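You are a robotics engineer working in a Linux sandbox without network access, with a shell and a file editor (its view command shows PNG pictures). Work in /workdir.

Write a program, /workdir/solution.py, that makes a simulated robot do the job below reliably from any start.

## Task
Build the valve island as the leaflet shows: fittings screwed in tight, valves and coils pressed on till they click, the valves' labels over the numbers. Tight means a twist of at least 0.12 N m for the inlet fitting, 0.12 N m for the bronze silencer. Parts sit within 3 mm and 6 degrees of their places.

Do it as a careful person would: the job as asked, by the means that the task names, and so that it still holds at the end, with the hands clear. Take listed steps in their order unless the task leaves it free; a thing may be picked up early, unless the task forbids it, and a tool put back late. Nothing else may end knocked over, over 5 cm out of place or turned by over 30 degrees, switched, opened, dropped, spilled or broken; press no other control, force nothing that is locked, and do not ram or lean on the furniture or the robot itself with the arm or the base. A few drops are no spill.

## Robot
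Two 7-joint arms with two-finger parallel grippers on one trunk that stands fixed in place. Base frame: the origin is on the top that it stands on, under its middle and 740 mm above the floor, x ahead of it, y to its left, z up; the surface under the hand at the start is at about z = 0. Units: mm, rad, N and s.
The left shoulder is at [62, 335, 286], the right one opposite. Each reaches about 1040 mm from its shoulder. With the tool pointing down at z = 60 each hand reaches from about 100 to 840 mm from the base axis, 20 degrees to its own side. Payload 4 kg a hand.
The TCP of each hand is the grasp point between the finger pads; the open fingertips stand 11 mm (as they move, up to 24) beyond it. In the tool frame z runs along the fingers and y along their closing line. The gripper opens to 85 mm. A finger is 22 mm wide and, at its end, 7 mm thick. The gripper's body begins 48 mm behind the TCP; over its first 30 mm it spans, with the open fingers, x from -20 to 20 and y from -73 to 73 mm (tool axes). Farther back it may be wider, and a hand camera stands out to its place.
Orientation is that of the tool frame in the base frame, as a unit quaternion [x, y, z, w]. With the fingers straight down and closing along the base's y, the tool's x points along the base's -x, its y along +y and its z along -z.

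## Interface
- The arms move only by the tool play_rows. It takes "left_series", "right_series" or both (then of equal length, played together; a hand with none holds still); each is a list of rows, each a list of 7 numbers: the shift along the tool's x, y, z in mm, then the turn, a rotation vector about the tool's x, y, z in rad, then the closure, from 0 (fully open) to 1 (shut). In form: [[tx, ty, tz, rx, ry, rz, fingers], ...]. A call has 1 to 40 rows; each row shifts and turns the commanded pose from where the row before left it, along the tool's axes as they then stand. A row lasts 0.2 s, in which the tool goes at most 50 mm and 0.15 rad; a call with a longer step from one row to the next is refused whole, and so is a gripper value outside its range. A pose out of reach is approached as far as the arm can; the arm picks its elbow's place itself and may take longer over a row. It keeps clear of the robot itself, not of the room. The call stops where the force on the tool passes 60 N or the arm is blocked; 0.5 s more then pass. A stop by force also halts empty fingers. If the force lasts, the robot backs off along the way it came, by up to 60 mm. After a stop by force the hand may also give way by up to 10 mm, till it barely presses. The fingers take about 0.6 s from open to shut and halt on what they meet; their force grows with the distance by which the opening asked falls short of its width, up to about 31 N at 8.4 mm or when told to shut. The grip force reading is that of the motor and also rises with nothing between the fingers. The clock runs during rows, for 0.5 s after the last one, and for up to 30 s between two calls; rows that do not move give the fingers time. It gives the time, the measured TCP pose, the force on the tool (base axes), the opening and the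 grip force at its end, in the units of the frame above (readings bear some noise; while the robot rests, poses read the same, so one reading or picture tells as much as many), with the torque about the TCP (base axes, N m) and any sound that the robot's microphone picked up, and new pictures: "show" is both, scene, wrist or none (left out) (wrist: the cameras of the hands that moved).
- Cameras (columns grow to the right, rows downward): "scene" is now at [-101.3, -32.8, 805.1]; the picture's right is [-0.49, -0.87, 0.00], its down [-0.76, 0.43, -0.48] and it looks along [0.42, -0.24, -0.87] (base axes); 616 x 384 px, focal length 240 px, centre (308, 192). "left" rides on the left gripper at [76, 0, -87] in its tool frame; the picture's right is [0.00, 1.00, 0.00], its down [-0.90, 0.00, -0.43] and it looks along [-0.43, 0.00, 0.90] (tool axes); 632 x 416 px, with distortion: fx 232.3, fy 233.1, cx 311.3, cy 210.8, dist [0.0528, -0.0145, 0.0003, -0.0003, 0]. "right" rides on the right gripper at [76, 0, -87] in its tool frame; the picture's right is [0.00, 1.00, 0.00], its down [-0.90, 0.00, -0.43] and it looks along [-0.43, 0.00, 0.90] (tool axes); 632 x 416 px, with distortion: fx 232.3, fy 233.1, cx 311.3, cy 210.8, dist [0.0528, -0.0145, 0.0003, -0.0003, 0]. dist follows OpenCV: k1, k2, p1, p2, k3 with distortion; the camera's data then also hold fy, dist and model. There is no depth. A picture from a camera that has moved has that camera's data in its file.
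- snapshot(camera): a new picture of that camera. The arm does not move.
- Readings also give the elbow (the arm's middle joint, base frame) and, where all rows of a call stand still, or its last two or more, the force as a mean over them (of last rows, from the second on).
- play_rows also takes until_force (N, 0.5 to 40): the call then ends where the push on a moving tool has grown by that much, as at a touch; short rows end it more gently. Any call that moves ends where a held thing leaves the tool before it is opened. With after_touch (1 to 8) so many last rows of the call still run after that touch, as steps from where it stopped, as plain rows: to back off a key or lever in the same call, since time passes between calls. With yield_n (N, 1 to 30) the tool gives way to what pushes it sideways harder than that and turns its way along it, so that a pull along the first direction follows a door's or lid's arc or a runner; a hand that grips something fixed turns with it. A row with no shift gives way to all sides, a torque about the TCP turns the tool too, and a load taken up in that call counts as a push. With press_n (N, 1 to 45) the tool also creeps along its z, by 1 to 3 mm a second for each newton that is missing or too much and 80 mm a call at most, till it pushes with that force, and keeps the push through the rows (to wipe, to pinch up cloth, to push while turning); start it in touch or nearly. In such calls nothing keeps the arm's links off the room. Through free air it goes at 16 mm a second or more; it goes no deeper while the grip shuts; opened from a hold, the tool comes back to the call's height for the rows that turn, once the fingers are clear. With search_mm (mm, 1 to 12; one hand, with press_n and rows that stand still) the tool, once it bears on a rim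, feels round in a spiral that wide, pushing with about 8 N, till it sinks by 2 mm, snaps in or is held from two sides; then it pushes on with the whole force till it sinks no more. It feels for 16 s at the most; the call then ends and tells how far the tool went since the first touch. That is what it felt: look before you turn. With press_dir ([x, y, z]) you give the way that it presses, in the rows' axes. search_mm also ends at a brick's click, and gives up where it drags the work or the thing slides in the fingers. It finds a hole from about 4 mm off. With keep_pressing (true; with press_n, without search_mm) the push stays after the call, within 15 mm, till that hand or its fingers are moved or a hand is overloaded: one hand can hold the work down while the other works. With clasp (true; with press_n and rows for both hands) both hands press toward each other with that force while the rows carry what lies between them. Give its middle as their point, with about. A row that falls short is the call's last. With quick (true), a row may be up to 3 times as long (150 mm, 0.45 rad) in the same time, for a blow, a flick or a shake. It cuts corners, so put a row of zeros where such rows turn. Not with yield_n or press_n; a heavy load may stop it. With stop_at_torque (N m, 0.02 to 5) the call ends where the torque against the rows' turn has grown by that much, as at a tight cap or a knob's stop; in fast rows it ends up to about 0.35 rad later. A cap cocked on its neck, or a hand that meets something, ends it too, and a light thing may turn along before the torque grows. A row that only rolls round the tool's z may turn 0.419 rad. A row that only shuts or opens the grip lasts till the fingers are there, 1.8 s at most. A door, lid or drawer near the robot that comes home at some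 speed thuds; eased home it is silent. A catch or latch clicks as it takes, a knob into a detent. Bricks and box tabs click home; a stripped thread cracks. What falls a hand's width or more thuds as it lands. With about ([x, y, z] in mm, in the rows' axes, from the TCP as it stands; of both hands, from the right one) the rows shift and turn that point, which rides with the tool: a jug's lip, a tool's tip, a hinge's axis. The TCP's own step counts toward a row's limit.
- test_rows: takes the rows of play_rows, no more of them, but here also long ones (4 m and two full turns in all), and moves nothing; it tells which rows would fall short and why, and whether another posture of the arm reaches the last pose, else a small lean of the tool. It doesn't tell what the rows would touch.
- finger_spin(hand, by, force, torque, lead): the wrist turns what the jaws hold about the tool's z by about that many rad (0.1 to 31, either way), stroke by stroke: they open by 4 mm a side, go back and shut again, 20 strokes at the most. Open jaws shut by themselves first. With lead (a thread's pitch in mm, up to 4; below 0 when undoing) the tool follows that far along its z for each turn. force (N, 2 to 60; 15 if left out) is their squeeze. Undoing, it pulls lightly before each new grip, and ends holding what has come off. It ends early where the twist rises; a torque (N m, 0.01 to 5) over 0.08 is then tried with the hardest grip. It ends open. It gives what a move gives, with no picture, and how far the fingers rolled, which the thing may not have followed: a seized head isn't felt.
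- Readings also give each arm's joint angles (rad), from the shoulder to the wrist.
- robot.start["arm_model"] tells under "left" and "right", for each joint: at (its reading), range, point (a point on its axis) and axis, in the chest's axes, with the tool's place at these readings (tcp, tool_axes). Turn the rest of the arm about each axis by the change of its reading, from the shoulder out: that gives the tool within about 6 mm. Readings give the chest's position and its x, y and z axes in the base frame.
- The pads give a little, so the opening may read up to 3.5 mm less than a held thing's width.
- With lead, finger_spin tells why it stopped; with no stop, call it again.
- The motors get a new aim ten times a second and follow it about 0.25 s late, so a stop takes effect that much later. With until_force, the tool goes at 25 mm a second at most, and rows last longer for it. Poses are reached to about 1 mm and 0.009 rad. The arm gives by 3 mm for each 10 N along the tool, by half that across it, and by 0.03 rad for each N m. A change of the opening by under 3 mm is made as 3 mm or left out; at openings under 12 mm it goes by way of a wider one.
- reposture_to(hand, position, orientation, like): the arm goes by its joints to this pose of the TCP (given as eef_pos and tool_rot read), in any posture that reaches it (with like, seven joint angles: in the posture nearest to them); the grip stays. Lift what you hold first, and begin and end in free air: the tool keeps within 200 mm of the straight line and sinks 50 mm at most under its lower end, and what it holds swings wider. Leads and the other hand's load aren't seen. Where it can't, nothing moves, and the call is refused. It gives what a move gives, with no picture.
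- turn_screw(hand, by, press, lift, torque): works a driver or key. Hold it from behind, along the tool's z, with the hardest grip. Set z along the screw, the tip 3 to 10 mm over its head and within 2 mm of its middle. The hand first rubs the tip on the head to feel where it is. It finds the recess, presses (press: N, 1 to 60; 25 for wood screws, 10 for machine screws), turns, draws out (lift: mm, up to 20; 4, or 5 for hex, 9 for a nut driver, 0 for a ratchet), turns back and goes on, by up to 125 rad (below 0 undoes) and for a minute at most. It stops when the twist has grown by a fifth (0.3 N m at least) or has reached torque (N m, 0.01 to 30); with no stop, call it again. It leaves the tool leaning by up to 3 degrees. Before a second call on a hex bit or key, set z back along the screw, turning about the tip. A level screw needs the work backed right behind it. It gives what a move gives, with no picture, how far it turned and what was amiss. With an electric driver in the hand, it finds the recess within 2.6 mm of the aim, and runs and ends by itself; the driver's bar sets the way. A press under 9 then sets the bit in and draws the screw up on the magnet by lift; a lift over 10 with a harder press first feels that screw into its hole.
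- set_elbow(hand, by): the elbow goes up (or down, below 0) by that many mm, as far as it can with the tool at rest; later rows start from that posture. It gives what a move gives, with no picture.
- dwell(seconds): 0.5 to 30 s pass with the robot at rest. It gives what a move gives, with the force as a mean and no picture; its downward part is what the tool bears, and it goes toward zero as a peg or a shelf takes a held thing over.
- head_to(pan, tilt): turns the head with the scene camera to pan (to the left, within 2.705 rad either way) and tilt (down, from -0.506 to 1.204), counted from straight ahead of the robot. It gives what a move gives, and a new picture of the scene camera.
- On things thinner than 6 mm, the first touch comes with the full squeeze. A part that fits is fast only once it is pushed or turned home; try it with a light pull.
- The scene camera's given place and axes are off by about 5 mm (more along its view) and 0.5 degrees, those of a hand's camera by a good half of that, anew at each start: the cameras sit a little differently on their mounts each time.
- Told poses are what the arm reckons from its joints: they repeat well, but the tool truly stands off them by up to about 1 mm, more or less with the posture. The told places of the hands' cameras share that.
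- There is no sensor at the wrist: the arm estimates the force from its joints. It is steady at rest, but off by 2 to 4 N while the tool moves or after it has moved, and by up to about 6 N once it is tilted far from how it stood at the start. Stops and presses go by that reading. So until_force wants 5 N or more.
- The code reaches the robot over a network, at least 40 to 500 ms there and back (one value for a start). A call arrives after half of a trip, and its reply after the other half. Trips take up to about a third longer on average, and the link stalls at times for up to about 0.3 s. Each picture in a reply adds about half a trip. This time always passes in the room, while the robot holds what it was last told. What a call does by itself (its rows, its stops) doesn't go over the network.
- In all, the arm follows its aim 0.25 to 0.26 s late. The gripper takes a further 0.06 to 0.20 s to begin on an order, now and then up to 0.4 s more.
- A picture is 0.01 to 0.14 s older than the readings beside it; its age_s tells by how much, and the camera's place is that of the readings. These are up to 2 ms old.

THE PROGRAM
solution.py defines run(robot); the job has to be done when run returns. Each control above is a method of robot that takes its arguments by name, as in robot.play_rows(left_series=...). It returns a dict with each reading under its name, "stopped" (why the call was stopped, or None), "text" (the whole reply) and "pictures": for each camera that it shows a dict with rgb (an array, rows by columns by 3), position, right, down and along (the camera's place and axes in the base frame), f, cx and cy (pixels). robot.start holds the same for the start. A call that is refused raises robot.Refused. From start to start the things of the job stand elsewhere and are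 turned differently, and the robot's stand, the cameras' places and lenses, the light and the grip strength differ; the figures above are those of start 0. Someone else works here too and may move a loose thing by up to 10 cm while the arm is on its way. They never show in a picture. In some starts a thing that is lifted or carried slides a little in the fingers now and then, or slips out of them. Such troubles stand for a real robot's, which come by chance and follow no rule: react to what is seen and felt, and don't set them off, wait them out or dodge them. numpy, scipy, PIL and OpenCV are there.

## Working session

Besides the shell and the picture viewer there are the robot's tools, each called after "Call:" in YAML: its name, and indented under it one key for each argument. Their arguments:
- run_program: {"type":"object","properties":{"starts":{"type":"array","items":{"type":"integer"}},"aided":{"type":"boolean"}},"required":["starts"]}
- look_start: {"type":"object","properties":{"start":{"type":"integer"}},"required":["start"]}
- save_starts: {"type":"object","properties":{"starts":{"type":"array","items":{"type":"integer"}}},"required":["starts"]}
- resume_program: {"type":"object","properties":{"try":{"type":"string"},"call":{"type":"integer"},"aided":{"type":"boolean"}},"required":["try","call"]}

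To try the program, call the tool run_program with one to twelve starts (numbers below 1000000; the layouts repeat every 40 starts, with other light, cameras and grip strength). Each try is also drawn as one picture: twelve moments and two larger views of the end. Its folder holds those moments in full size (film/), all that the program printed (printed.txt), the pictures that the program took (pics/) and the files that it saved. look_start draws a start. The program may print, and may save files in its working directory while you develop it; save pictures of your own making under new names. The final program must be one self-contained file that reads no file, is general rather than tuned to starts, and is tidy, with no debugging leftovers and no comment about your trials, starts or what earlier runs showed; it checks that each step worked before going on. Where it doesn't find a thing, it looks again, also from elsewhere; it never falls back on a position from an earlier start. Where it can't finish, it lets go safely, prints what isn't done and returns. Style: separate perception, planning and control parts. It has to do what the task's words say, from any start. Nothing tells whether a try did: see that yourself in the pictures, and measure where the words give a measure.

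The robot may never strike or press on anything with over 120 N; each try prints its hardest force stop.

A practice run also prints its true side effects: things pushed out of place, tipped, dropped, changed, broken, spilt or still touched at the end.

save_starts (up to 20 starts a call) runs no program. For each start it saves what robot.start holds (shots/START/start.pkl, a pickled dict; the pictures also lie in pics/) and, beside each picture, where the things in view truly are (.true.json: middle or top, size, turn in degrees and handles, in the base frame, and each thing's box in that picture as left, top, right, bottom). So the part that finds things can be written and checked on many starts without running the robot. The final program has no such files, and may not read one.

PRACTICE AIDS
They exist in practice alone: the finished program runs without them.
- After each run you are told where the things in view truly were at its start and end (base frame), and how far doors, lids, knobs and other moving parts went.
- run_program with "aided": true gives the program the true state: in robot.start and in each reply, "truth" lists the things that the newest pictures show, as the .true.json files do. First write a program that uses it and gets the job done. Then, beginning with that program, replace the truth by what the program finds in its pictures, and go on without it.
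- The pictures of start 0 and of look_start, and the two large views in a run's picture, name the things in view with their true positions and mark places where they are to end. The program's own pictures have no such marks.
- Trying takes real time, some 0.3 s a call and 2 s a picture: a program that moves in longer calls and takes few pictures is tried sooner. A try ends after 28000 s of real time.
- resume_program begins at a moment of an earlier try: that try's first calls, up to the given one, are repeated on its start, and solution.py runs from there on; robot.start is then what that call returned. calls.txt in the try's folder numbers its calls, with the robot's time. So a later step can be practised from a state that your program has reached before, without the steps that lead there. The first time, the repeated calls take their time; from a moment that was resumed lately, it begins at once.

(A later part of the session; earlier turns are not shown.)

```bash
cd /workdir; cat dev/p5*.py
```

```text
# ======================================================================================
# Planning
# ======================================================================================

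# --- Grasps ---------------------------------------------------------------------------

Grasp = namedtuple("Grasp", "tool width gap toll fits may_turn", defaults=[False])
"""The tool's pose in a part's frame and the part's width there.

gap is how much wider the fingers come in, toll how much the grasp is shunned, fits whether
the part can be fitted from it, and may_turn whether it may turn as the fingers shut.
"""

HOVER = 65.0
STEEPEST = np.cos(66 * DEG)
WIDE_GAP, NARROW_GAP = 16, 7
HEXAGON_GRIP, HEXAGON_WIDTH, SLIGHT_LEAN = THREAD + 3, 23, 3
INVERTED_LEANS = (125, 145, 180)
YAWS = [turn(Z, yaw * DEG) for yaw in range(0, 360, 30)]


def pinches(frame, leans, span, depth, width, toll=0.0, fitting=()):
    """Grasps that close along the frame's y on what reaches over a span of its z.

    The hand leans from z towards x, with its camera on either side. The pads stay within
    the span and go no further than depth beyond the axis. From the fitting leans the part can be fitted.
    """
    grasps = []
    for lean, camera in product(leans, (1, -1)):
        sine, cosine = np.sin(lean * DEG), np.cos(lean * DEG)
        approach = -X * sine - Z * cosine
        height = span[0] + 11 * abs(sine) if lean <= 90 else span[1] - 11 * sine
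        tip = X * np.sign(lean) * min(11 * abs(cosine) - depth, 0) + Z * height
        tool = frame @ aim(approach, camera * np.cross(Y, -approach), tip - approach * finger_reach(width))
        grasps.append(Grasp(tool, width, WIDE_GAP, toll + (lean / 30) ** 2 * (lean in fitting), lean in fitting))
    return grasps


def valve_grasps(stems):
    """By the sides of its body, by a stem, and from its top to its base."""
    grasps = [grasp for lean in (0, 15, -15, 30, -30)
              for grasp in pinches(np.eye(4), [lean], (15 - abs(lean) / 5, None), 11, 20, fitting=[lean])]
    for x, side in product(stems, (1, -1)):
        frame, span = shift(x) @ turn(Z, side * 90 * DEG), (VALVE_TOP + 1.5, None)
        grasps += pinches(frame, (25, 35, 45, 55, 65), span, 8, 9) + pinches(frame, (0, 78, 90), span, 8, 9, 0.5)
    for x, side in product((0, -15, -30) if len(stems) == 1 else (0,), (1, -1)):
        frame = shift(x, 0, VALVE_TOP / 2) @ turn(X, side * 90 * DEG)
        grasps += pinches(frame, (0, 25, -25, 45, -45), (-7, None), 11, 26, abs(x) / 30)
    return grasps


def all_round(grasps):
    """Grasps of a round part, each from every side from which it is not the same."""
    return [grasp._replace(tool=yaw @ grasp.tool) for k, yaw in enumerate(YAWS) for grasp in grasps
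            if abs(grasp.tool[2, 2]) < 0.9999 or k < len(YAWS) / 2]


def coil_grasps():
    """From any side as it stands on either end, and across its axis as it lies."""
    span = (2, COIL_HEIGHT - 2)
    standing = [grasp for lean in (0, 15, 30, 45)
                for grasp in pinches(np.eye(4), [lean], (7 - lean / 12, None), 11, 22, fitting=(0, 15, 30))]
    return (all_round(standing + pinches(np.eye(4), INVERTED_LEANS, span, 9, 22, 0.5))
            + pinches(np.eye(4), (55, 65, 90), span, 9, 22, 0.5))


def fitting_grasps(head):
    """By the hexagon, and for want of room by the head, by the thread or from end to end."""
    length, head_width = head.high[0, 2], round(2 * head.low[0, 0])
    standing = [grasp for lean in (0, 15, 30) for grasp in pinches(
        np.eye(4), [lean], (HEXAGON_GRIP - lean / 15, None), 11, HEXAGON_WIDTH, fitting=[0])]
    standing += pinches(np.eye(4), [SLIGHT_LEAN], (HEXAGON_GRIP, None), 11, HEXAGON_WIDTH, 3.0, fitting=[SLIGHT_LEAN])
    grasps = all_round(standing + pinches(np.eye(4), INVERTED_LEANS, (THREAD + 1.5, 30), 9, HEXAGON_WIDTH))
    grasps += pinches(np.eye(4), (35, 45, 55, 65, 90), (THREAD + 1.5, 30), 9, HEXAGON_WIDTH)
    grasps += pinches(np.eye(4), (45, 65, 90), (22, None), 6, head_width, 1.5)
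    grasps += pinches(np.eye(4), (92, 115, 135), (None, THREAD - 1), 8, 12, 2.5)
    ends = aim(X, Y, length / 2 * Z)
    return grasps + pinches(ends, (0, 15, -15, 30, -30, 45, -45), (-6, None), 11, round(length), 1.5)


def with_cramped(plain, asides=(6, -6)):
    """Some grasps, and for cramped places the same narrower, shallower or to one side."""
    shifts = [(0, 0), *((aside, 0) for aside in asides), (0, 5)]
    return plain + [grasp._replace(tool=grasp.tool @ shift(aside, 0, -back), gap=NARROW_GAP, fits=False,
                                   toll=grasp.toll + 2 + (abs(aside) + back) / 6)
                    for grasp, (aside, back) in product(plain, shifts)]


@lru_cache(maxsize=None)
def grasps_of(kind):
    if kind.family == "valve":
        return with_cramped(valve_grasps(kind.stems), asides=())
    return with_cramped(coil_grasps() if kind is COIL else fitting_grasps(kind.shape.solids[-1]))


def snatches(kind, T):
    """Grasps across the middle of a part from every side, however it lies."""
    grasps = []
    for yaw in range(0, 180, 15):
        level = inverse(grasp_frame(kind, T)) @ shift(*carry(T, kind.shape.middle)) @ turn(Z, yaw * DEG)
        points = carry(inverse(grasp_frame(kind, T) @ level) @ T, surface(kind.shape.solids, 3))
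        across = points[np.abs(points[:, 0]) < 13, 1]
        width, centred = round(np.ptp(across)), level @ shift(y=(across.min() + across.max()) / 2)
        if width < FULL_OPENING:
            grasps += pinches(centred, (0, 15, -15, 30, -30, 45, -45), (-6, None), 11, width, width / 10)
    return with_cramped([grasp._replace(may_turn=True) for grasp in grasps])


def style_of(kind, grasp):
    """What tells grasps apart, but for the side from which they take a round part."""
    return (*grasp.tool[slice(3) if kind.family == "valve" else 2].round(2).flat, grasp.gap)


def grasp_frame(kind, T):
    """A part's pose without the roll that makes no odds: a round part lies with its x axis up."""
    if kind.family == "valve":
        return T
    return aim(T[:3, 2], Z if rest_of(T) == "lying" else X, T[:3, 3])


def narrowed(part, width):
    """A held part's grasp once the fingers have closed further, as from a fitting's hexagon on to its head."""
    along = (9 if width > 14 else -9) * (part.kind.family == "fitting")
    return part.grasp._replace(tool=shift(z=along) @ part.grasp.tool, width=round(width))


def regrasped(part, tool):
    """A held part's grasp as it has come out. A part that has tipped much cannot be fitted from it."""
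    held, limit = inverse(part.pose) @ tool, 15 if part.kind.family == "fitting" else 40
    return part.grasp._replace(tool=held, fits=part.grasp.fits and -held[2, 2] > np.cos(limit * DEG))


# --- Free room ------------------------------------------------------------------------

def surface(solids, spacing):
    points = [point for solid in solids for point, _, _ in solid.skin(spacing)]
    points += [a + share * (b - a) for solid in solids for a, b, *_ in solid.edges()
               for share in (0, *middles(np.linalg.norm(b - a), spacing), 1)]
    return np.unique(np.round(np.array(points) / 2), axis=0).astype(np.float32) * 2


@lru_cache(maxsize=None)
def hand_points(opening, spacing=25):
    """Points over the hand's surface, closer together on the fingertips."""
    tips = fingers(opening, [(11, (0, 7), (0, 12))])
    corners = np.vstack([ring for solid in tips for ring in (solid.low, solid.high)])
    return np.vstack([surface(hand_solids(opening) + CAMERA_BODY, spacing), surface(tips, spacing / 2), corners])


@lru_cache(maxsize=None)
def grasping_points(width, gap):
    """Points over the room that the hand takes as it comes in along its axis and shuts."""
    hand, shut = hand_points(width + gap, 12), hand_points(width, 12)
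    return np.vstack([shut[shut[:, 2] > 10]] + [hand - back * Z for back in (0, HOVER / 2, HOVER)])


@lru_cache(maxsize=None)
def part_points(kind):
    return surface(kind.shape.solids, 12)


def load_points(kind, grasp):
    """Points over the hand and the part that it holds."""
    return np.vstack([hand_points(grasp.width), carry(inverse(grasp.tool), part_points(kind))])


Route = namedtuple("Route", "rise postures drop")
"""Straight up by rise, from posture to posture by the joints, and straight down by drop."""

STANCES = [(swivel, wrist) for wrist in (1, -1) for swivel in (0, 0.35, -0.35, 0.7, -0.7)]
MARGIN, LEAST_MARGIN, LOWEST_WAY = 15, 3, 60


def sweep(start, goal):
    """How far the joint that turns most has to turn."""
    return np.abs(goal - start).max(-1)


class Room:
    """The room over the bench as one arm finds it: what it can reach, and by which way."""

    def __init__(self, arm, obstacles, things):
        self.arm, self.floors = arm, {}
        fine = draw_heights(cv2.resize(obstacles, None, fx=5, fy=5, interpolation=cv2.INTER_NEAREST), things)
        tall = cv2.resize(widened(obstacles * (obstacles > 100), 2), None, fx=5, fy=5, interpolation=cv2.INTER_NEAREST)
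        self.exact, self.close = np.uint16(fine), np.uint16(np.maximum(widened(fine, 1), tall))
        self.coarse = cv2.dilate(fine, np.ones((5, 5)))[2::5, 2::5].copy()
        self.for_links = widened(self.coarse, 5) + 55

    def fits(self, tool, points, barely=False):
        points = carry(tool, points)
        return bool((points[:, 2] > map_values(self.exact if barely else self.close, points)).all())

    def low_links(self, joints):
        """For each posture, at how many points the links come too near to something."""
        axes = self.arm.forward(joints)[1]
        spans = [(axes[:, 1], axes[:, 3], (0.5, 0.65, 0.8)), (axes[:, 3], axes[:, 5], (0, 0.2, 0.4, 0.6, 0.8)),
                 (axes[:, 5], axes[:, 6], (0, 0.3, 0.6))]
        points = np.array([a + share * (b - a) for a, b, shares in spans for share in shares])
        return (points[..., 2] < map_values(self.for_links, points)).sum(0)

    def passes(self, start, goal, points, margin=MARGIN):
        """Whether hand, load and links keep clear between two postures, or steadily get clear."""
        if margin not in self.floors:
            self.floors[margin] = np.maximum(widened(self.coarse, margin // 10) + margin, LOWEST_WAY)
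        joints = np.linspace(start, goal, 2 + int(np.abs(goal - start) @ (18, 18, 14, 14, 9, 9, 4)))
        tools = np.float32(self.arm.forward(joints)[0])
        points = np.float32(points) @ tools[:, :3, :3].swapaxes(1, 2) + tools[:, None, :3, 3]
        low = (points[..., 2] < map_values(self.floors[margin], points)).sum(1) + self.low_links(joints)
        return not low[-1] and bool((np.diff(low) <= 0).all())

    def postures(self, moves):
        """For each short move (a few tool poses), the cost and the postures of its best stance."""
        count, length = moves.shape[:2]
        best, postures = np.full(count, np.inf), np.zeros((count, length, 7))
        for swivel, wrist in STANCES:
            toll = 0.8 * swivel ** 2 + 0.6 * (wrist < 0)
            open_ = np.flatnonzero(best > toll)
            joints = self.arm.backward(moves[open_].reshape(-1, 4, 4), swivel, wrist).reshape(-1, length, 7)
            slack = np.minimum(joints - self.arm.limits[:, 0], self.arm.limits[:, 1] - joints).min(1)
            bent = np.abs(joints[..., [3, 5]]).min(1)
            cost = toll + (np.maximum(1 - slack / 0.45, 0) ** 2).sum(1) * 2 + np.maximum(1 - bent / 0.45, 0).sum(1)
            sound = (slack > 0.025).all(1) & (np.ptp(joints, axis=1) < 0.9).all(1) & (bent[:, 0] > 0.2)
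            better = sound & (cost < best[open_])
            best[open_[better]], postures[open_[better]] = cost[better], joints[better]
        return best, postures

    def lifts(self, joints):
        """The heights to which the tool can go straight up, each with its posture."""
        heights = np.array([0, 40, 90, 160, 240, 330])
        tool = self.arm.forward(joints)[0][0]
        ways = self.arm.backward(np.array([raised(tool, height) for height in heights]),
                                 self.arm.swivel(joints), np.sign(joints[5]))
        ways = joints + ways - ways[0]
        sound = (sweep(ways[:-1], ways[1:]) < 0.8) & self.arm.allows(ways[1:], 0.02)
        return [(0, joints)] + list(zip(heights[1:], ways[1:]))[:np.cumprod(sound).sum()]

    def is_open(self, joints, points, barely):
        """Whether a posture can be come to from above."""
        margin = LEAST_MARGIN if barely else MARGIN
        return any(self.passes(high, high, points, margin) for _, high in self.lifts(joints))

    def route(self, start, goal, points, margin=MARGIN):
        """The shortest and lowest way from one posture to another, by way of high ones if need be, or None."""
        firsts, lasts = self.lifts(start), self.lifts(goal)
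        vias = [(0, np.r_[via[:6], (start[6] + goal[6]) / 2]) for via in self.arm.vias]
        heights, postures = map(np.array, zip(*firsts, *vias, *lasts))
        tolls = 0.004 * self.arm.forward(postures)[0][:, 2, 3] + 0.3 * (heights > 0)
        starts, ends = np.arange(len(firsts)), np.arange(len(postures))[-len(lasts):]

        @lru_cache(maxsize=None)
        def passes(a, b):
            return self.passes(postures[a], postures[b], points, margin)

        tolls[starts] += [3 * (not passes(k, k)) for k in starts]
        costs = sweep(postures[:, None], postures) + 0.5 + tolls[:, None] + tolls
        costs[:, starts] = costs[ends] = costs[:, [k for k in ends if not passes(k, k)]] = np.inf
        for _ in range(200):
            totals, before, _ = dijkstra(costs, indices=starts, min_only=True, return_predecessors=True)
            way = [ends[totals[ends].argmin()]]
            if np.isinf(totals[way[0]]):
                break
            while before[way[0]] >= 0:
                way.insert(0, before[way[0]])
            blocked = [(a, b) for a, b in zip(way, way[1:]) if not passes(a, b)]
            if not blocked:
                return Route(heights[way[0]], postures[way], heights[way[-1]])
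            for a, b in blocked:
                costs[a if passes(b, b) else slice(None), b] = np.inf
        return None


# --- What to do next ------------------------------------------------------------------

Trip = namedtuple("Trip", "hand tool posture points load")
"""Where a hand is to go, with points over all that it moves, and the part that it carries."""
Stage = namedtuple("Stage", "seat places tolls")
"""The poses among which a part may be put next, each with a cost of its own."""
Offer = namedtuple("Offer", "cost hand grasp postures")
Transfer = namedtuple("Transfer", "cost hand grasp seat place pick_postures put_postures")
Errand = namedtuple("Errand", "part stages transfer")


def first_of(options):
    """The first of some options that is not None, if there is one."""
    return next(filter(None, options), None)


def stage_of(seat, places):
    """A list with the stage of these poses and tolls, empty if there are none."""
    return [Stage(seat, *map(np.array, zip(*places)))] if places else []
< truncated lines 292-316 >
..., tool[:3, 3])
    axes = blend(upright, tool, SLIGHT_LEAN * DEG / max(angle_between(upright, tool), SLIGHT_LEAN * DEG))
    return pose(axes[:3, :3], fitting[:3, 3] + HEXAGON_GRIP * Z) @ shift(z=-finger_reach(HEXAGON_WIDTH))


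class Planner:
    """Chooses hands, grasps, places and ways, for the bench and the arms as they stand.

    busy is the hand at work; the other one waits in its parked posture.
    """

    def __init__(self, arms, bench, joints, busy):
        self.arms, self.bench, self.joints, self.busy = arms, bench, joints, busy
        self.obstacles, self.rooms, self.to_come = bench.obstacles(), {}, []

    def after(self, hand, posture):
        """The planner for when that hand has come to that posture."""
        later = copy(self)
        later.joints, later.busy = {**self.joints, hand: posture}, hand
        return later

    def room(self, hand, without=None):
        if (hand, without) not in self.rooms:
            other = next(name for name in HANDS if name != hand)
            posture = self.joints[other] if self.busy is None else self.arms[other].parked(self.joints[other])
            things = self.bench.things(without) + self.bench.robot_body + self.arms[other].outline(posture, 0)
            self.rooms[hand, without] = Room(self.arms[hand], self.obstacles, things + self.to_come)
        return self.rooms[hand, without]

    def effort(self, hand, postures):
        """The cost of getting to these postures, with that of a change of hands."""
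        return 0.25 * sweep(self.joints[hand], postures) + 1.2 * (hand != self.busy)

    def route(self, trip, margin=MARGIN):
        return self.room(trip.hand, trip.load).route(self.joints[trip.hand], trip.posture, trip.points, margin)

    def parking(self, hand):
        posture = self.arms[hand].parked(self.joints[hand])
        return Trip(hand, self.arms[hand].forward(posture)[0][0], posture, hand_points(FULL_OPENING), None)

    def look(self, target, far, facing=None, shun=()):
        """A trip that brings a camera about that far from the target, or None.

        It looks from the side that the target is facing, if given, and not from the sides to shun.
        """
        ray, tools, tolls = unit(HAND_CAMERA[:3, 2] - 0.17 * HAND_CAMERA[:3, 1]), [], []
        for yaw, lean, further in product(YAWS, (0, -20, 20, -35), (1, 1.2, 1.45)):
            T = yaw @ aim(-Z, X) @ turn(Y, lean * DEG)
            back = -T[:3, :3] @ ray
            if facing is None or back @ facing > 0.5:
                tools.append(shift(*(target + back * far * further - carry(T, HAND_CAMERA[:3, 3]))) @ T)
                tolls.append(abs(lean) / 40 + 5 * (further - 1) + 3 * sum(back @ side > 0.8 for side in shun))
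        points, trials = hand_points(FULL_OPENING), []
        for hand in HANDS:
            costs, postures = self.room(hand).postures(np.array(tools)[:, None])
            costs += tolls + self.effort(hand, postures[:, 0])
            trials += [(costs[k], Trip(hand, tools[k], postures[k, 0], points, None))
                       for k in np.flatnonzero(np.isfinite(costs))]

        def sees(trip):
            room, eye = self.room(trip.hand), carry(trip.tool, HAND_CAMERA[:3, 3])
            line = np.linspace(target + 45 * unit(eye - target), eye, 40)
            line = line[map_values(self.bench.seen, line)]
            return room.fits(np.eye(4), line) and room.passes(trip.posture, trip.posture, points)

        trips = (trip for _, trip in sorted(trials, key=lambda trial: trial[0]))
        return next(filter(self.route, islice(filter(sees, trips), 6)), None)

    def spots(self, part, away):
        """Well seen places on the bare mat with room for a part, and how cramped each is."""
        bench = self.bench
        taken = footprint(bench.things(part), 0) | (self.obstacles > 0) | (widened(self.obstacles, 7) > 100)
        taken |= footprint(bench.robot_body, 5) | (CELLS[..., 0] < 90)
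        free = bench.bare & bench.searched_area() & (bench.sharpness < SHARP) & ~taken & ~around(part.middle, away)
        room = cv2.distanceTransform(np.uint8(free), cv2.DIST_L2, 5) * CELL
        least, spots = part.kind.shape.radius + 12, []
        worth = np.minimum(room, least + 40) - 0.04 * np.linalg.norm(CELLS - bench.manifold[:3, 3], axis=-1)
        worth[room < least] = -np.inf
        while len(spots) < 20 and np.isfinite(worth.max()):
            cell = np.unravel_index(worth.argmax(), MAP_SIZE)
            spots.append((CELLS[cell], max(1 - (room[cell] - least) / 40, 0)))
            worth[around(CELLS[cell], 90)] = -np.inf
        return spots

    def stages(self, part, seat, away=0):
        """The part's seat, if given, then the places where it may stand, where it may lie, and stand on its head."""
        kind, bench, stages = part.kind, self.bench, []
        goal, rolls = bench.manifold @ seat.place if seat else part.pose, YAWS[:1 if kind.family == "valve" else None]
        if seat:
            stages += stage_of(seat, [(goal @ roll, 0.0) for roll in rolls])
        for rest in ("upright", "lying", "inverted"):
            rests = [grasp_frame(kind, resting) @ roll for resting in kind.rests if rest_of(resting) == rest
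                     for roll in rolls[:None if rest == "lying" else 1]]
            places = self.bench_places(part, rests, goal, away)
            if rest == "upright" and kind.family == "fitting":
                places += [(hole @ yaw, -3.0) for hole, yaw in product(bench.rack_places(), YAWS)]
            stages += stage_of(None, places)
        return stages

    def bench_places(self, part, rests, goal, away=0):
        """Poses on free spots, each with a toll for being cramped and far from a goal."""
        return [(shift(*spot) @ yaw @ resting, cramped + 0.002 * np.linalg.norm(spot - goal[:3, 3]))
                for (spot, cramped), yaw, resting in product(self.spots(part, away), YAWS, rests)]

    def admits(self, part, hand, grasp, place, postures, gap):
        """Whether hand and arm have room at a place of the part, with the fingers that much wider.

        On the manifold, the fingertips that hold a valve go into the gaps between the stations.
        """
        room, tool, barely = self.room(hand, part), place @ grasp.tool, grasp.gap == NARROW_GAP
        between = part.kind.family == "valve" and grasp.fits and abs(place[2, 3] - DECK) < 3
        return (room.fits(raised(tool, 14 * between), grasping_points(grasp.width, gap), barely)
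                and not room.low_links(postures).any()
                and room.is_open(postures[1], hand_points(grasp.width + gap), barely))

    def is_vacant(self, part, place):
        """Whether no other loose part lies at a place, and the mat is bare if it is on the bench."""
        points = carry(place, part_points(part.kind))
        others = [other for other in self.bench.loose() if other is not part and distance(other.pose, place) < 130]
        return (all(other.kind.shape.depth(carry(inverse(other.pose), points)).min() > 4 for other in others)
                and (points[:, 2].min() > 2.5 or map_values(self.bench.bare, points).all()))

    def mishap_tolls(self, hand, tools):
        """What it costs that a hand has just failed to take a part from about these poses."""
        count = np.zeros(len(tools))
        for tool in self.bench.mishaps[hand]:
            is_near = np.linalg.norm(tools[:, :3, 3] - tool[:3, 3], axis=1) < 25
            count += is_near & (tools[:, :3, 2] @ tool[:3, 2] > 0.9)
        return np.where(count < 3, 0.5 * count, np.inf)

    def offers(self, part, start, stage, grasps=None):
        """The best grasps by which a part can be taken from a pose and might be put at a stage."""
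        frame, grasps, offers = grasp_frame(part.kind, start), grasps or grasps_of(part.kind), []
        tools = frame @ np.array([grasp.tool for grasp in grasps])
        ups = np.unique(stage.places[:, 2, :3].round(2), axis=0)
        steep = is_steep(tools) & (-ups @ frame[:3, :3].T @ tools[:, :3, 2].T > STEEPEST).any(0)
        chosen = [k for k in np.flatnonzero(steep) if grasps[k].fits or not stage.seat]
        grasps, tools = [grasps[k] for k in chosen], tools[chosen]
        for hand in HANDS if chosen else ():
            costs, postures = self.room(hand, part).postures(near_moves(tools))
            costs += self.effort(hand, postures[:, 1]) + lean_tolls(tools) + self.mishap_tolls(hand, tools)
            costs += [grasp.toll + 1.5 * part.failures[hand, id(grasp)] for grasp in grasps]
            styles = Counter()
            for k in np.argsort(costs)[:np.isfinite(costs).sum()]:
                style = style_of(part.kind, grasps[k])
                if styles[style] < 2 and self.admits(part, hand, grasps[k], frame, postures[k], grasps[k].gap):
                    styles[style] += 1
                    offers.append(Offer(costs[k], hand, grasps[k], postures[k]))
                if styles.total() == (8 if stage.seat else 6):
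                    break
        return offers

    def transfers(self, part, offers, stage):
        """The transfers to a stage for which there is reach and room, the cheapest first."""
        trials = []
        for cost, hand, grasp, here in offers:
            tools = stage.places @ grasp.tool
            steep = np.flatnonzero(is_steep(tools) & (grasp.fits or not stage.seat))
            costs, postures = self.room(hand, part).postures(near_moves(tools[steep]))
            costs += cost + stage.tolls[steep] + 0.25 * sweep(here[2], postures[:, 2]) + lean_tolls(tools[steep])
            trials += [Transfer(total, hand, grasp, stage.seat, stage.places[k], here, there)
                       for total, k, there in zip(costs, steep, postures) if np.isfinite(total)]
        for transfer in sorted(trials, key=lambda trial: trial.cost)[:600]:
            if self.has_room(part, transfer):
                yield transfer

    def has_room(self, part, transfer):
        _, hand, grasp, _, place, _, postures = transfer
        return self.admits(part, hand, grasp, raised(place, 1.5), postures, NARROW_GAP) and self.is_vacant(part, place)

    def cheapest(self, part, offers, stages):
        """The cheapest transfer to the last stage, counting the way on through the others, or None."""
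        found, tried = [], []
        for transfer in self.transfers(part, offers, stages[-1]):
            cost, hand, grasp, _, place, here, there = transfer
            frame = grasp_frame(part.kind, place)
            if len(stages) > 1 and any(np.allclose(frame, other) for other in tried):
                continue
            tried.append(frame)
            if len(stages) > 1:
                later = self.after(hand, there[1])
                onward = later.cheapest(part, later.offers(part, place, stages[-2]), stages[:-1])
                cost += onward.cost if onward else np.inf
            if np.isfinite(cost) and self.room(hand, part).route(here[2], there[2], load_points(part.kind, grasp)):
                found.append(transfer._replace(cost=cost))
            if len(found) > 3 * (len(stages) == 2) or len(tried) > 24:
                break
        return min(found, key=lambda transfer: transfer.cost, default=None)

    def transfer(self, part, stages):
        """The transfer that brings a part to the earliest stage that it can, or None."""
        return first_of(self.cheapest(part, self.offers(part, part.pose, stages[k]), stages[:k + 1])
                        for k in range(len(stages)))

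    def delivery(self, part, stages):
        """Where a part in the hand goes: as far as can be, else anywhere, at worst as it hangs; None if nowhere."""
        offers = [Offer(0.0, part.hand, part.grasp, np.tile(self.joints[part.hand], (3, 1)))]
        lowest = carry(part.pose @ part.grasp.tool, load_points(part.kind, part.grasp))[:, 2].min()
        hanging = shift(*-part.middle[:2], -lowest) @ part.pose
        resorts = stages[1:] + stage_of(None, self.bench_places(part, [hanging], part.pose))
        choices = [stages[:k + 1] for k in range(len(stages))] + [[stage] for stage in resorts]
        return first_of(self.cheapest(part, offers, chosen) for chosen in choices)

    def removal(self, part):
        """The errand of putting a part down further off, or None."""
        for stage in self.stages(part, None, away=150):
            transfer = self.transfer(part, [stage])
            if transfer:
                return Errand(part, [stage], transfer)
        return None

    def clearing(self, part):
        """The removal of a loose neighbour of a hemmed-in part, or None."""
        gaps = {other: np.linalg.norm(other.middle - part.middle) for other in self.bench.loose() if other is not part}
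        return first_of(self.removal(other) for other in sorted(gaps, key=gaps.get) if gaps[other] < 130)

    def rescue(self, part):
        """The errand of snatching a hemmed-in part and putting it down in the open as it lies, or None."""
        lowest = carry(part.pose, part_points(part.kind))[:, 2].min()
        lying = shift(*-part.middle[:2], -lowest) @ grasp_frame(part.kind, part.pose)
        for stage in stage_of(None, self.bench_places(part, [lying], part.pose)):
            transfer = self.cheapest(part, self.offers(part, part.pose, stage, snatches(part.kind, part.pose)), [stage])
            return transfer and Errand(part, [stage], transfer)
        return None

    def least_cost(self, part, stages):
        return min((offer.cost for stage in stages for offer in self.offers(part, part.pose, stage)), default=np.inf)

    def gets_hemmed_in(self, part):
        """Whether the parts that are fitted before it will make a part much harder to take."""
        turn_comes = max((k for k, seat in enumerate(SEATS) if seat.kind is part.kind), default=0)
        later = copy(self)
        later.rooms = {}
        later.to_come = [(seat.kind.shape, self.bench.manifold @ seat.place) for seat in SEATS[:turn_comes]]
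        if all(distance(part.pose, T) > 140 for _, T in later.to_come):
            return False
        stages = self.stages(part, None)
        return later.least_cost(part, stages) > self.least_cost(part, stages) + 2

    def precaution(self, seat):
        """The removal of a part that is wanted after this seat and would get hemmed in, or None."""
        for part in self.bench.loose():
            is_due = not part.is_vetted and part.kind is not seat.kind
            part.is_vetted = part.kind is not seat.kind
            errand = is_due and self.gets_hemmed_in(part) and self.removal(part)
            if errand:
                return errand
        return None

    def candidates(self, seat, tool):
        """The loose parts for a seat: first those that gave no trouble, lie on the island, stand, and are near."""
        return sorted(self.bench.loose(seat.kind), key=lambda part: (
            part.failures.total() // 2, part.middle[2] < DECK, rest_of(part.pose) != "upright",
            distance(part.pose, tool)))
```

```bash
cd /workdir; cat dev/p0*.py dev/p2*.py
```

```text
"""Builds the valve island: fittings screwed in, valves and coils pressed on.

The parts of this file, in order: geometry, shapes, perception, planning, control, the job.
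Units are mm, rad and N. A pose is a 4 x 4 matrix that maps a thing's frame into the base frame.
"""
from collections import Counter, defaultdict, namedtuple
from contextlib import suppress
from copy import copy
from functools import cached_property, lru_cache
from itertools import islice, product

import cv2
import numpy as np
from scipy.ndimage import gaussian_filter
from scipy.sparse.csgraph import dijkstra
from scipy.spatial.transform import Rotation

# ======================================================================================
# Geometry
# ======================================================================================

X, Y, Z = np.eye(3)
DEG = np.pi / 180


def unit(v):
    v = np.asarray(v, float)
    return v / np.maximum(np.linalg.norm(v, axis=-1, keepdims=True), 1e-12)


def pose(axes=None, origin=(0, 0, 0)):
    T = np.eye(4)
    if axes is not None:
        T[:3, :3] = axes
    T[:3, 3] = origin
    return T


def shift(x=0.0, y=0.0, z=0.0):
    return pose(None, (x, y, z))


def turn(axis, angle):
    return pose(cv2.Rodrigues(np.asarray(axis, float) * angle)[0])


def twist(motion):
    """The pose for a shift (first three numbers) and a rotation vector (last three)."""
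    motion = np.asarray(motion, float)
    return pose(cv2.Rodrigues(motion[3:].copy())[0], motion[:3])


def inverse(T):
    return pose(T[:3, :3].T, -T[:3, :3].T @ T[:3, 3])


def carry(T, points):
    return np.asarray(points, float) @ T[:3, :3].T + T[:3, 3]


def aim(z, x, origin=(0, 0, 0)):
    """The pose with this z axis whose x axis is nearest to x."""
    z = unit(z)
    x = unit(np.asarray(x, float) - z * np.dot(x, z))
    return pose(np.column_stack([x, np.cross(z, x), z]), origin)


def heading(angle):
    return np.array([np.cos(angle), np.sin(angle), 0.0])


def bearing(v):
    return float(np.arctan2(v[1], v[0]))


def rotation_between(A, B):
    """The rotation vector, in A's axes, that turns pose A into pose B."""
    return Rotation.from_matrix(A[:3, :3].T @ B[:3, :3]).as_rotvec()


def angle_between(A, B):
    return float(np.linalg.norm(rotation_between(A, B)))


def distance(A, B):
    return float(np.linalg.norm(A[:3, 3] - B[:3, 3]))


def blend(A, B, share):
    """The pose that share of the way from A to B."""
    T = A @ turn(rotation_between(A, B), share)
    T[:3, 3] = A[:3, 3] + share * (B[:3, 3] - A[:3, 3])
    return T


def raised(T, height):
    return shift(z=height) @ T


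def ground(centre, reach, spacing, z=0.0):
    """A square grid of points on a level."""
    steps = np.arange(-reach, reach + spacing / 2, spacing)
    return np.stack(np.meshgrid(centre[0] + steps, centre[1] + steps, z, indexing="ij"), -1)[:, :, 0]


def lattice(*spans):
    """All the rows of values from minus to plus each span's reach, in that span's steps."""
    return np.array(list(product(*(np.arange(-reach, reach + step / 2, step) for reach, step in spans))))


def wrap(angle):
    return (angle + np.pi) % (2 * np.pi) - np.pi


# --- The work -------------------------------------------------------------------------
# The manifold's frame: origin on the bench under its middle, x away from the numbers,
# y towards the inlet. A part's frame: origin under its foot, z up as it is fitted; a
# valve's label is at its -x end.

DECK = 30.0
PIN_X, PIN_HEIGHT = (-20.0, 8.0), 6.5
STATION_Y = [38.0 * (2.5 - k) for k in range(6)]
INLET_PORT, EXHAUST_PORTS = (0.0, 143.0), [(25.0, -143.0), (-25.0, -143.0)]
RACK_TOP, RACK_HOLES = 12.0, [(0.0, y) for y in (-55.0, 0.0, 55.0)]
VALVE_TOP, STEM_TOP, STEM_X = 26.0, 47.0, 26.0
COIL_HEIGHT = 22.0
THREAD = 8.0

# The leaflet: the valves from station 1 to 6, each with its number of stems.
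VALVE_ROW = [("red", 2), ("white", 1), ("blue", 2), ("yellow", 1), ("green", 1), ("orange", 2)]

MANIFOLD = Shape(
    [centred_box(90, 326, (0, DECK), "pale", lines="top"), centred_box(96, 356, (0, 6), lines="none")]
    + [rod((4.0, 3.3), (DECK, DECK + PIN_HEIGHT - 0.3), None, at, lines="outline")
       for at in product(PIN_X, STATION_Y)],
    rings=[circle(6.7, DECK - 0.9, at) for at in [INLET_PORT] + EXHAUST_PORTS], spacing=4, grain=12)
RACK = Shape(
    [centred_box(36, 156, (0, RACK_TOP), "slate", lines="top"), centred_box(40, 176, (0, 3), lines="none")],
    rings=[circle(6.8, RACK_TOP, at) for at in RACK_HOLES], spacing=3, grain=8)
VALVE_BODY = Shape([centred_box(82, 20, (0, VALVE_TOP))], spacing=1000)


class Kind:
    """A sort of part.

    rests lists its poses on the bench, and guises those of them that look different;
    mark is the solid whose paint tells it best.
    """

    def __init__(self, name, family, shape, mark, rests, paints, stems=()):
        self.name, self.family, self.shape, self.mark = name, family, shape, mark
        self.rests, self.paints, self.stems = rests, paints, stems
        self.guises = rests[:2] if len(stems) == 2 else rests
        self.mark_middle = (mark.low.mean(0) + mark.high.mean(0)) / 2

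    def turned_guises(self, step):
        """Each guise at every bearing that looks different, so many degrees apart, with the guise's number."""
        for number, resting in enumerate(self.guises):
            is_round = self.family != "valve" and rest_of(resting) != "lying"
            for yaw in [0] if is_round else np.arange(0, 360, step) * DEG:
                yield number, yaw, turn(Z, yaw) @ resting


def rest_of(T):
    return "upright" if T[2, 2] > 0.7 else "inverted" if T[2, 2] < -0.7 else "lying"


def in_rack(T):
    return rest_of(T) == "upright" and 1 < T[2, 3] < RACK_TOP


def valve_kind(colour, count):
    """Either end may have the label, so they have no paint; the stems mirror the body."""
    paint, stems = "pale" if colour == "white" else colour, (STEM_X, -STEM_X)[:count]
    solids = [centred_box(82, 20, (0, 8), "pale"), centred_box(82, 20, (8, VALVE_TOP), paint)]
    solids += [centred_box(83, 17, (10, 24), lines="none")]
    solids += [rod(4.4, (VALVE_TOP, STEM_TOP - 1), f"pale {paint}", (x, 0), lines="outline") for x in stems]
    lying = [shift(z=10) @ turn(X, side * 90 * DEG) @ shift(z=-17) for side in (1, -1)]
    return Kind(colour + " valve", "valve", Shape(solids), solids[1], [np.eye(4)] + lying, (paint,), stems)


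def fitting_kind(name, nut_paint, head, droop, paints):
    solids = [rod(6, (0, THREAD), "bronze", lines="outline"), hexagon(20, (THREAD, 20), nut_paint)] + head
    lying = shift(z=11.5) @ turn(Y, 90 * DEG + droop) @ shift(z=-20)
    on_head = shift(z=head[-1].high[0, 2]) @ turn(X, np.pi)
    return Kind(name, "fitting", Shape(solids, spacing=2, grain=3.5), head[-1], [np.eye(4), lying, on_head], paints)


def coil_kind():
    ring = [(point, Z, "pale mat") for point in circle(7.4, COIL_HEIGHT, corners=12)]
    bore = [(point, Z, "dark") for point in circle(2.5, COIL_HEIGHT, corners=5)]
    solids = [rod(10.7, (0, COIL_HEIGHT), "dark slate", top_paint="", lines="outline"),
              rod(11.05, (13.5, 18.5), "bronze pale", top_paint="", lines="none")]
    shape = Shape(solids, [circle(9.45, COIL_HEIGHT), circle(5.45, COIL_HEIGHT)], ring + bore, 2, 4.4)
    lying = shift(z=10.7) @ turn(Y, 90 * DEG) @ shift(z=-COIL_HEIGHT / 2)
    on_head = shift(z=COIL_HEIGHT) @ turn(X, np.pi)
    return Kind("coil", "coil", shape, solids[0], [np.eye(4), lying, on_head], ("dark", "pale bronze"))


VALVES = [valve_kind(colour, count) for colour, count in VALVE_ROW]
INLET = fitting_kind("inlet fitting", "pale slate", [rod(9.5, (20, 32), "pale"), rod(9.7, (32, 36), "blue")],
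                     0.0, ("pale", "blue"))
SILENCER = fitting_kind("silencer", "bronze", [rod((8.7, 7.7), (20, 43.5), "bronze")], 7 * DEG, ("bronze",))
COIL = coil_kind()

Seat = namedtuple("Seat", "name kind place")
"""Where a part belongs, in the manifold's frame."""

# The seats in the order of the leaflet's steps.
SEATS = [
    Seat("inlet fitting", INLET, shift(*INLET_PORT, DECK - THREAD)),
    *(Seat(f"silencer {k + 1}", SILENCER, shift(*port, DECK - THREAD)) for k, port in enumerate(EXHAUST_PORTS)),
    *(Seat(f"{kind.name} at station {k + 1}", kind, shift(0, STATION_Y[k], DECK)) for k, kind in enumerate(VALVES)),
    *(Seat(f"{'rear' if x > 0 else 'front'} coil at station {k + 1}", COIL, shift(x, STATION_Y[k], DECK + VALVE_TOP))
      for k, kind in enumerate(VALVES) for x in kind.stems),
]
NEEDED = Counter(seat.kind for seat in SEATS)


# --- The robot ------------------------------------------------------------------------

HANDS = ("left", "right")
FULL_OPENING, PAD_GIVE = 85, 3.5
HAND_CAMERA = aim((-0.430, 0, 0.903), Y, (76.35, 0, -86.8))
PALM = [box((-20, 20), (-45, 45), (-95, -47)), rod(41, (-170, -88)),
        box((-57, -30), (-20, 20), (-118, -73))]
CAMERA_BODY = [box((67, 104), (-14, 14), (-112, -73)), box((35, 91), (-47, 47), (-162, -132))]
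MAST_RINGS = np.linspace(rectangle((-40, 15), (-17, 17), 110), rectangle((-150, -65), (-17, 17), 650), 5)
MAST = Shape([rod(53, (0, 48)), rod(47, (48, 66)), box((-125, 75), (-29, 29), (86, 110)),
              *map(Solid, MAST_RINGS, MAST_RINGS[1:])], spacing=1000)
COLUMN = Shape([rod(48, (0, 335))], spacing=1000)


def finger_reach(width):
    """How far the fingertips stand beyond the TCP at this opening."""
    return np.sqrt(57.5 ** 2 - (width / 2 - 5.5) ** 2) - 33.0


def fingers(width, pieces):
    """Boxes for both fingers; a piece is its half width, its span outward and its span up."""
    tip = finger_reach(width)
    return [box((-half, half), side * (width / 2 + np.array(out)), (tip - up[1], tip - up[0]))
            for side in (1, -1) for half, out, up in pieces]


@lru_cache(maxsize=None)
def finger_outline(width):
    """The fingers and the palm without the linkage, which hides little of a held part."""
    pieces = [(11, (0, 7), (0, 37.5)), (7, (7, 13), (7, 26)), (14, (4, 22), (26, 44))]
    return Shape(fingers(width, pieces) + PALM, spacing=1000)


@lru_cache(maxsize=None)
def hand_solids(width):
    solids, tip, gap = list(finger_outline(width).solids), finger_reach(width), width / 2
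    for side in (1, -1):
        knuckle = side * np.array([15, 62 + gap / 7])
        solids += [box((-19, 19), (side * max(gap - 14, 3), side * (gap + 16)), (-92, tip - 40)),
                   box((-13, 13), knuckle, (-96, tip - 82)),
                   Solid(rectangle((-13, 13), knuckle, tip - 82),
                         rectangle((-13, 13), (side * (gap + 8), side * (gap + 32)), tip - 44))]
    return solids


@lru_cache(maxsize=None)
def hand_outline(width):
    """The hand as it blocks its own camera."""
    return Shape(hand_solids(width), spacing=1000)


def pads(width):
    """The finger pads as the hand's camera sees them."""
    solids = []
    for pad in fingers(width, [(10.8, (0.1, 6.8), (4.0, 38.0))]):
        tip = pad.high * (0.7, 1, 1) + (0, 0, 3.0)
        solids += [pad, Solid(pad.high, tip, lines="outline")]
    return Shape(solids, spacing=2)


def ball_angles(turns, sign):
    """The angles about z, y and z that make up these rotations; the middle one has that sign."""
    return np.column_stack([np.arctan2(sign * turns[:, 1, 2], sign * turns[:, 0, 2]),
                            sign * np.arccos(np.clip(turns[:, 2, 2], -1, 1)),
                            np.arctan2(sign * turns[:, 2, 1], -sign * turns[:, 2, 0])])


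class Arm:
    """The kinematics of one arm, for many postures at once."""

    LINKS = ((0, 1, 48), (1, 3, 52), (3, 5, 48), (5, 6, 44), (6, 7, 95))

    def __init__(self, model, chest):
        self.at = np.array(model["at"])
        self.limits = np.array(model["range"])
        self.points = carry(chest, model["point"])
        self.axes = unit(np.array(model["axis"]) @ chest[:3, :3].T)
        x, _, z = model["tool_axes"]
        self.tool = chest @ aim(z, x, model["tcp"])
        self.foot = self.points[0] * (1, 1, 0)
        (tool,), (points,), (axes,) = self.forward(np.zeros(7))
        self.signs = np.sign(axes.sum(1))
        self.shoulder = self.foot + Z * points[1, 2]
        self.lengths = np.diff([points[1, 2], points[3, 2], points[5, 2], tool[2, 3]])
        self.mounting = tool[:3, :3]

    def forward(self, joints):
        """The tool poses, and the points and directions of the joints' axes."""
        joints = np.atleast_2d(joints)
        R, t = np.broadcast_to(np.eye(3), (len(joints), 3, 3)), np.zeros((len(joints), 3))
        points, axes = [], []
        for point, axis, angle in zip(self.points, self.axes, (joints - self.at).T[:, :, None, None]):
            points.append(R @ point + t)
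            axes.append(R @ axis)
            K = np.cross(np.eye(3), axis)
            R = R @ (np.eye(3) + np.sin(angle) * K + (1 - np.cos(angle)) * (K @ K))
            t = points[-1] - R @ point
        T = np.tile(np.eye(4), (len(joints), 1, 1))
        T[:, :3, :3], T[:, :3, 3] = R, t
        return T @ self.tool, np.stack(points, 1), np.stack(axes, 1)

    def backward(self, tools, swivel, wrist):
        """The joint angles for tool poses, not numbers where those are too far or too near.

        swivel is the elbow's angle from its highest place, wrist the sign of the wrist's bend.
        """
        upper, fore, hand = self.lengths
        span = tools[:, :3, 3] - hand * tools[:, :3, 2] - self.shoulder
        far, along = np.linalg.norm(span, axis=1, keepdims=True), unit(span)
        cosine = (upper ** 2 + far ** 2 - fore ** 2) / (2 * upper * far)
        cosine = np.where(np.abs(cosine) < 1, cosine, np.nan)
        up, swivel = unit(Z - along * along[:, 2:]), np.reshape(swivel, (-1, 1))
        out = up * np.cos(swivel) + np.cross(along, up) * np.sin(swivel)
        first = along * cosine + out * np.sqrt(1 - cosine ** 2)
        second, hinge = (span - upper * first) / fore, np.cross(out, along)
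        above, below = (np.stack([np.cross(hinge, link), hinge, link], -1) for link in (first, second))
        rest = below.transpose(0, 2, 1) @ tools[:, :3, :3] @ self.mounting.T
        return self.signs * np.column_stack([
            ball_angles(above, np.where(above[:, 2, 0] < 0, 1, -1)),
            np.arccos(np.clip((first * second).sum(1), -1, 1)), ball_angles(rest, wrist)])

    def swivel(self, joints):
        """The elbow's angle from its highest place."""
        points = self.forward(joints)[1][0]
        along, elbow = unit(points[5] - points[1]), points[3] - points[1]
        up = unit(Z - along * along[2])
        return np.arctan2(elbow @ np.cross(along, up), elbow @ up)

    def allows(self, joints, slack):
        return ((joints > self.limits[:, 0] + slack) & (joints < self.limits[:, 1] - slack)).all(-1)

    def hanging(self, towards, reach, height, roll):
        """The posture with the tool pointing down at that bearing, reach and height from the foot."""
        tool = aim(-Z, Y, self.foot + reach * heading(towards) + height * Z)
        return np.r_[self.backward(tool[None], 0, 1)[0, :6], roll]

    def parked(self, joints):
        """The posture in which the arm waits, out at its own side."""
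        return self.hanging(np.sign(self.foot[1]) * 125 * DEG, 330, 360, np.clip(joints[6], -2.5, 2.5))

    @cached_property
    def vias(self):
        """High postures by way of which the arm may get from one posture to another."""
        return [self.hanging(towards * DEG, reach, height, 0) for towards in range(-140, 141, 35)
                for reach, height in ((170, 380), (360, 360), (330, 180), (520, 360))]

    def outline(self, joints, margin):
        """The links, and last the hand, as shapes with their poses."""
        (tool,), (points,), _ = self.forward(joints)
        points = np.vstack([self.foot, points[1:], tool[:3, 3] - 60 * tool[:3, 2]])
        return [(link_shape(round(np.linalg.norm(points[b] - points[a]), -1), radius + margin),
                 aim(points[b] - points[a], (0.6, 0.7, 0.01), points[a])) for a, b, radius in self.LINKS]


@lru_cache(maxsize=None)
def link_shape(length, radius):
    ends = [circle(1.05 * radius, z, corners=10) for z in (-radius, length + radius)]
    return Shape([Solid(*ends, lines="none")])
```

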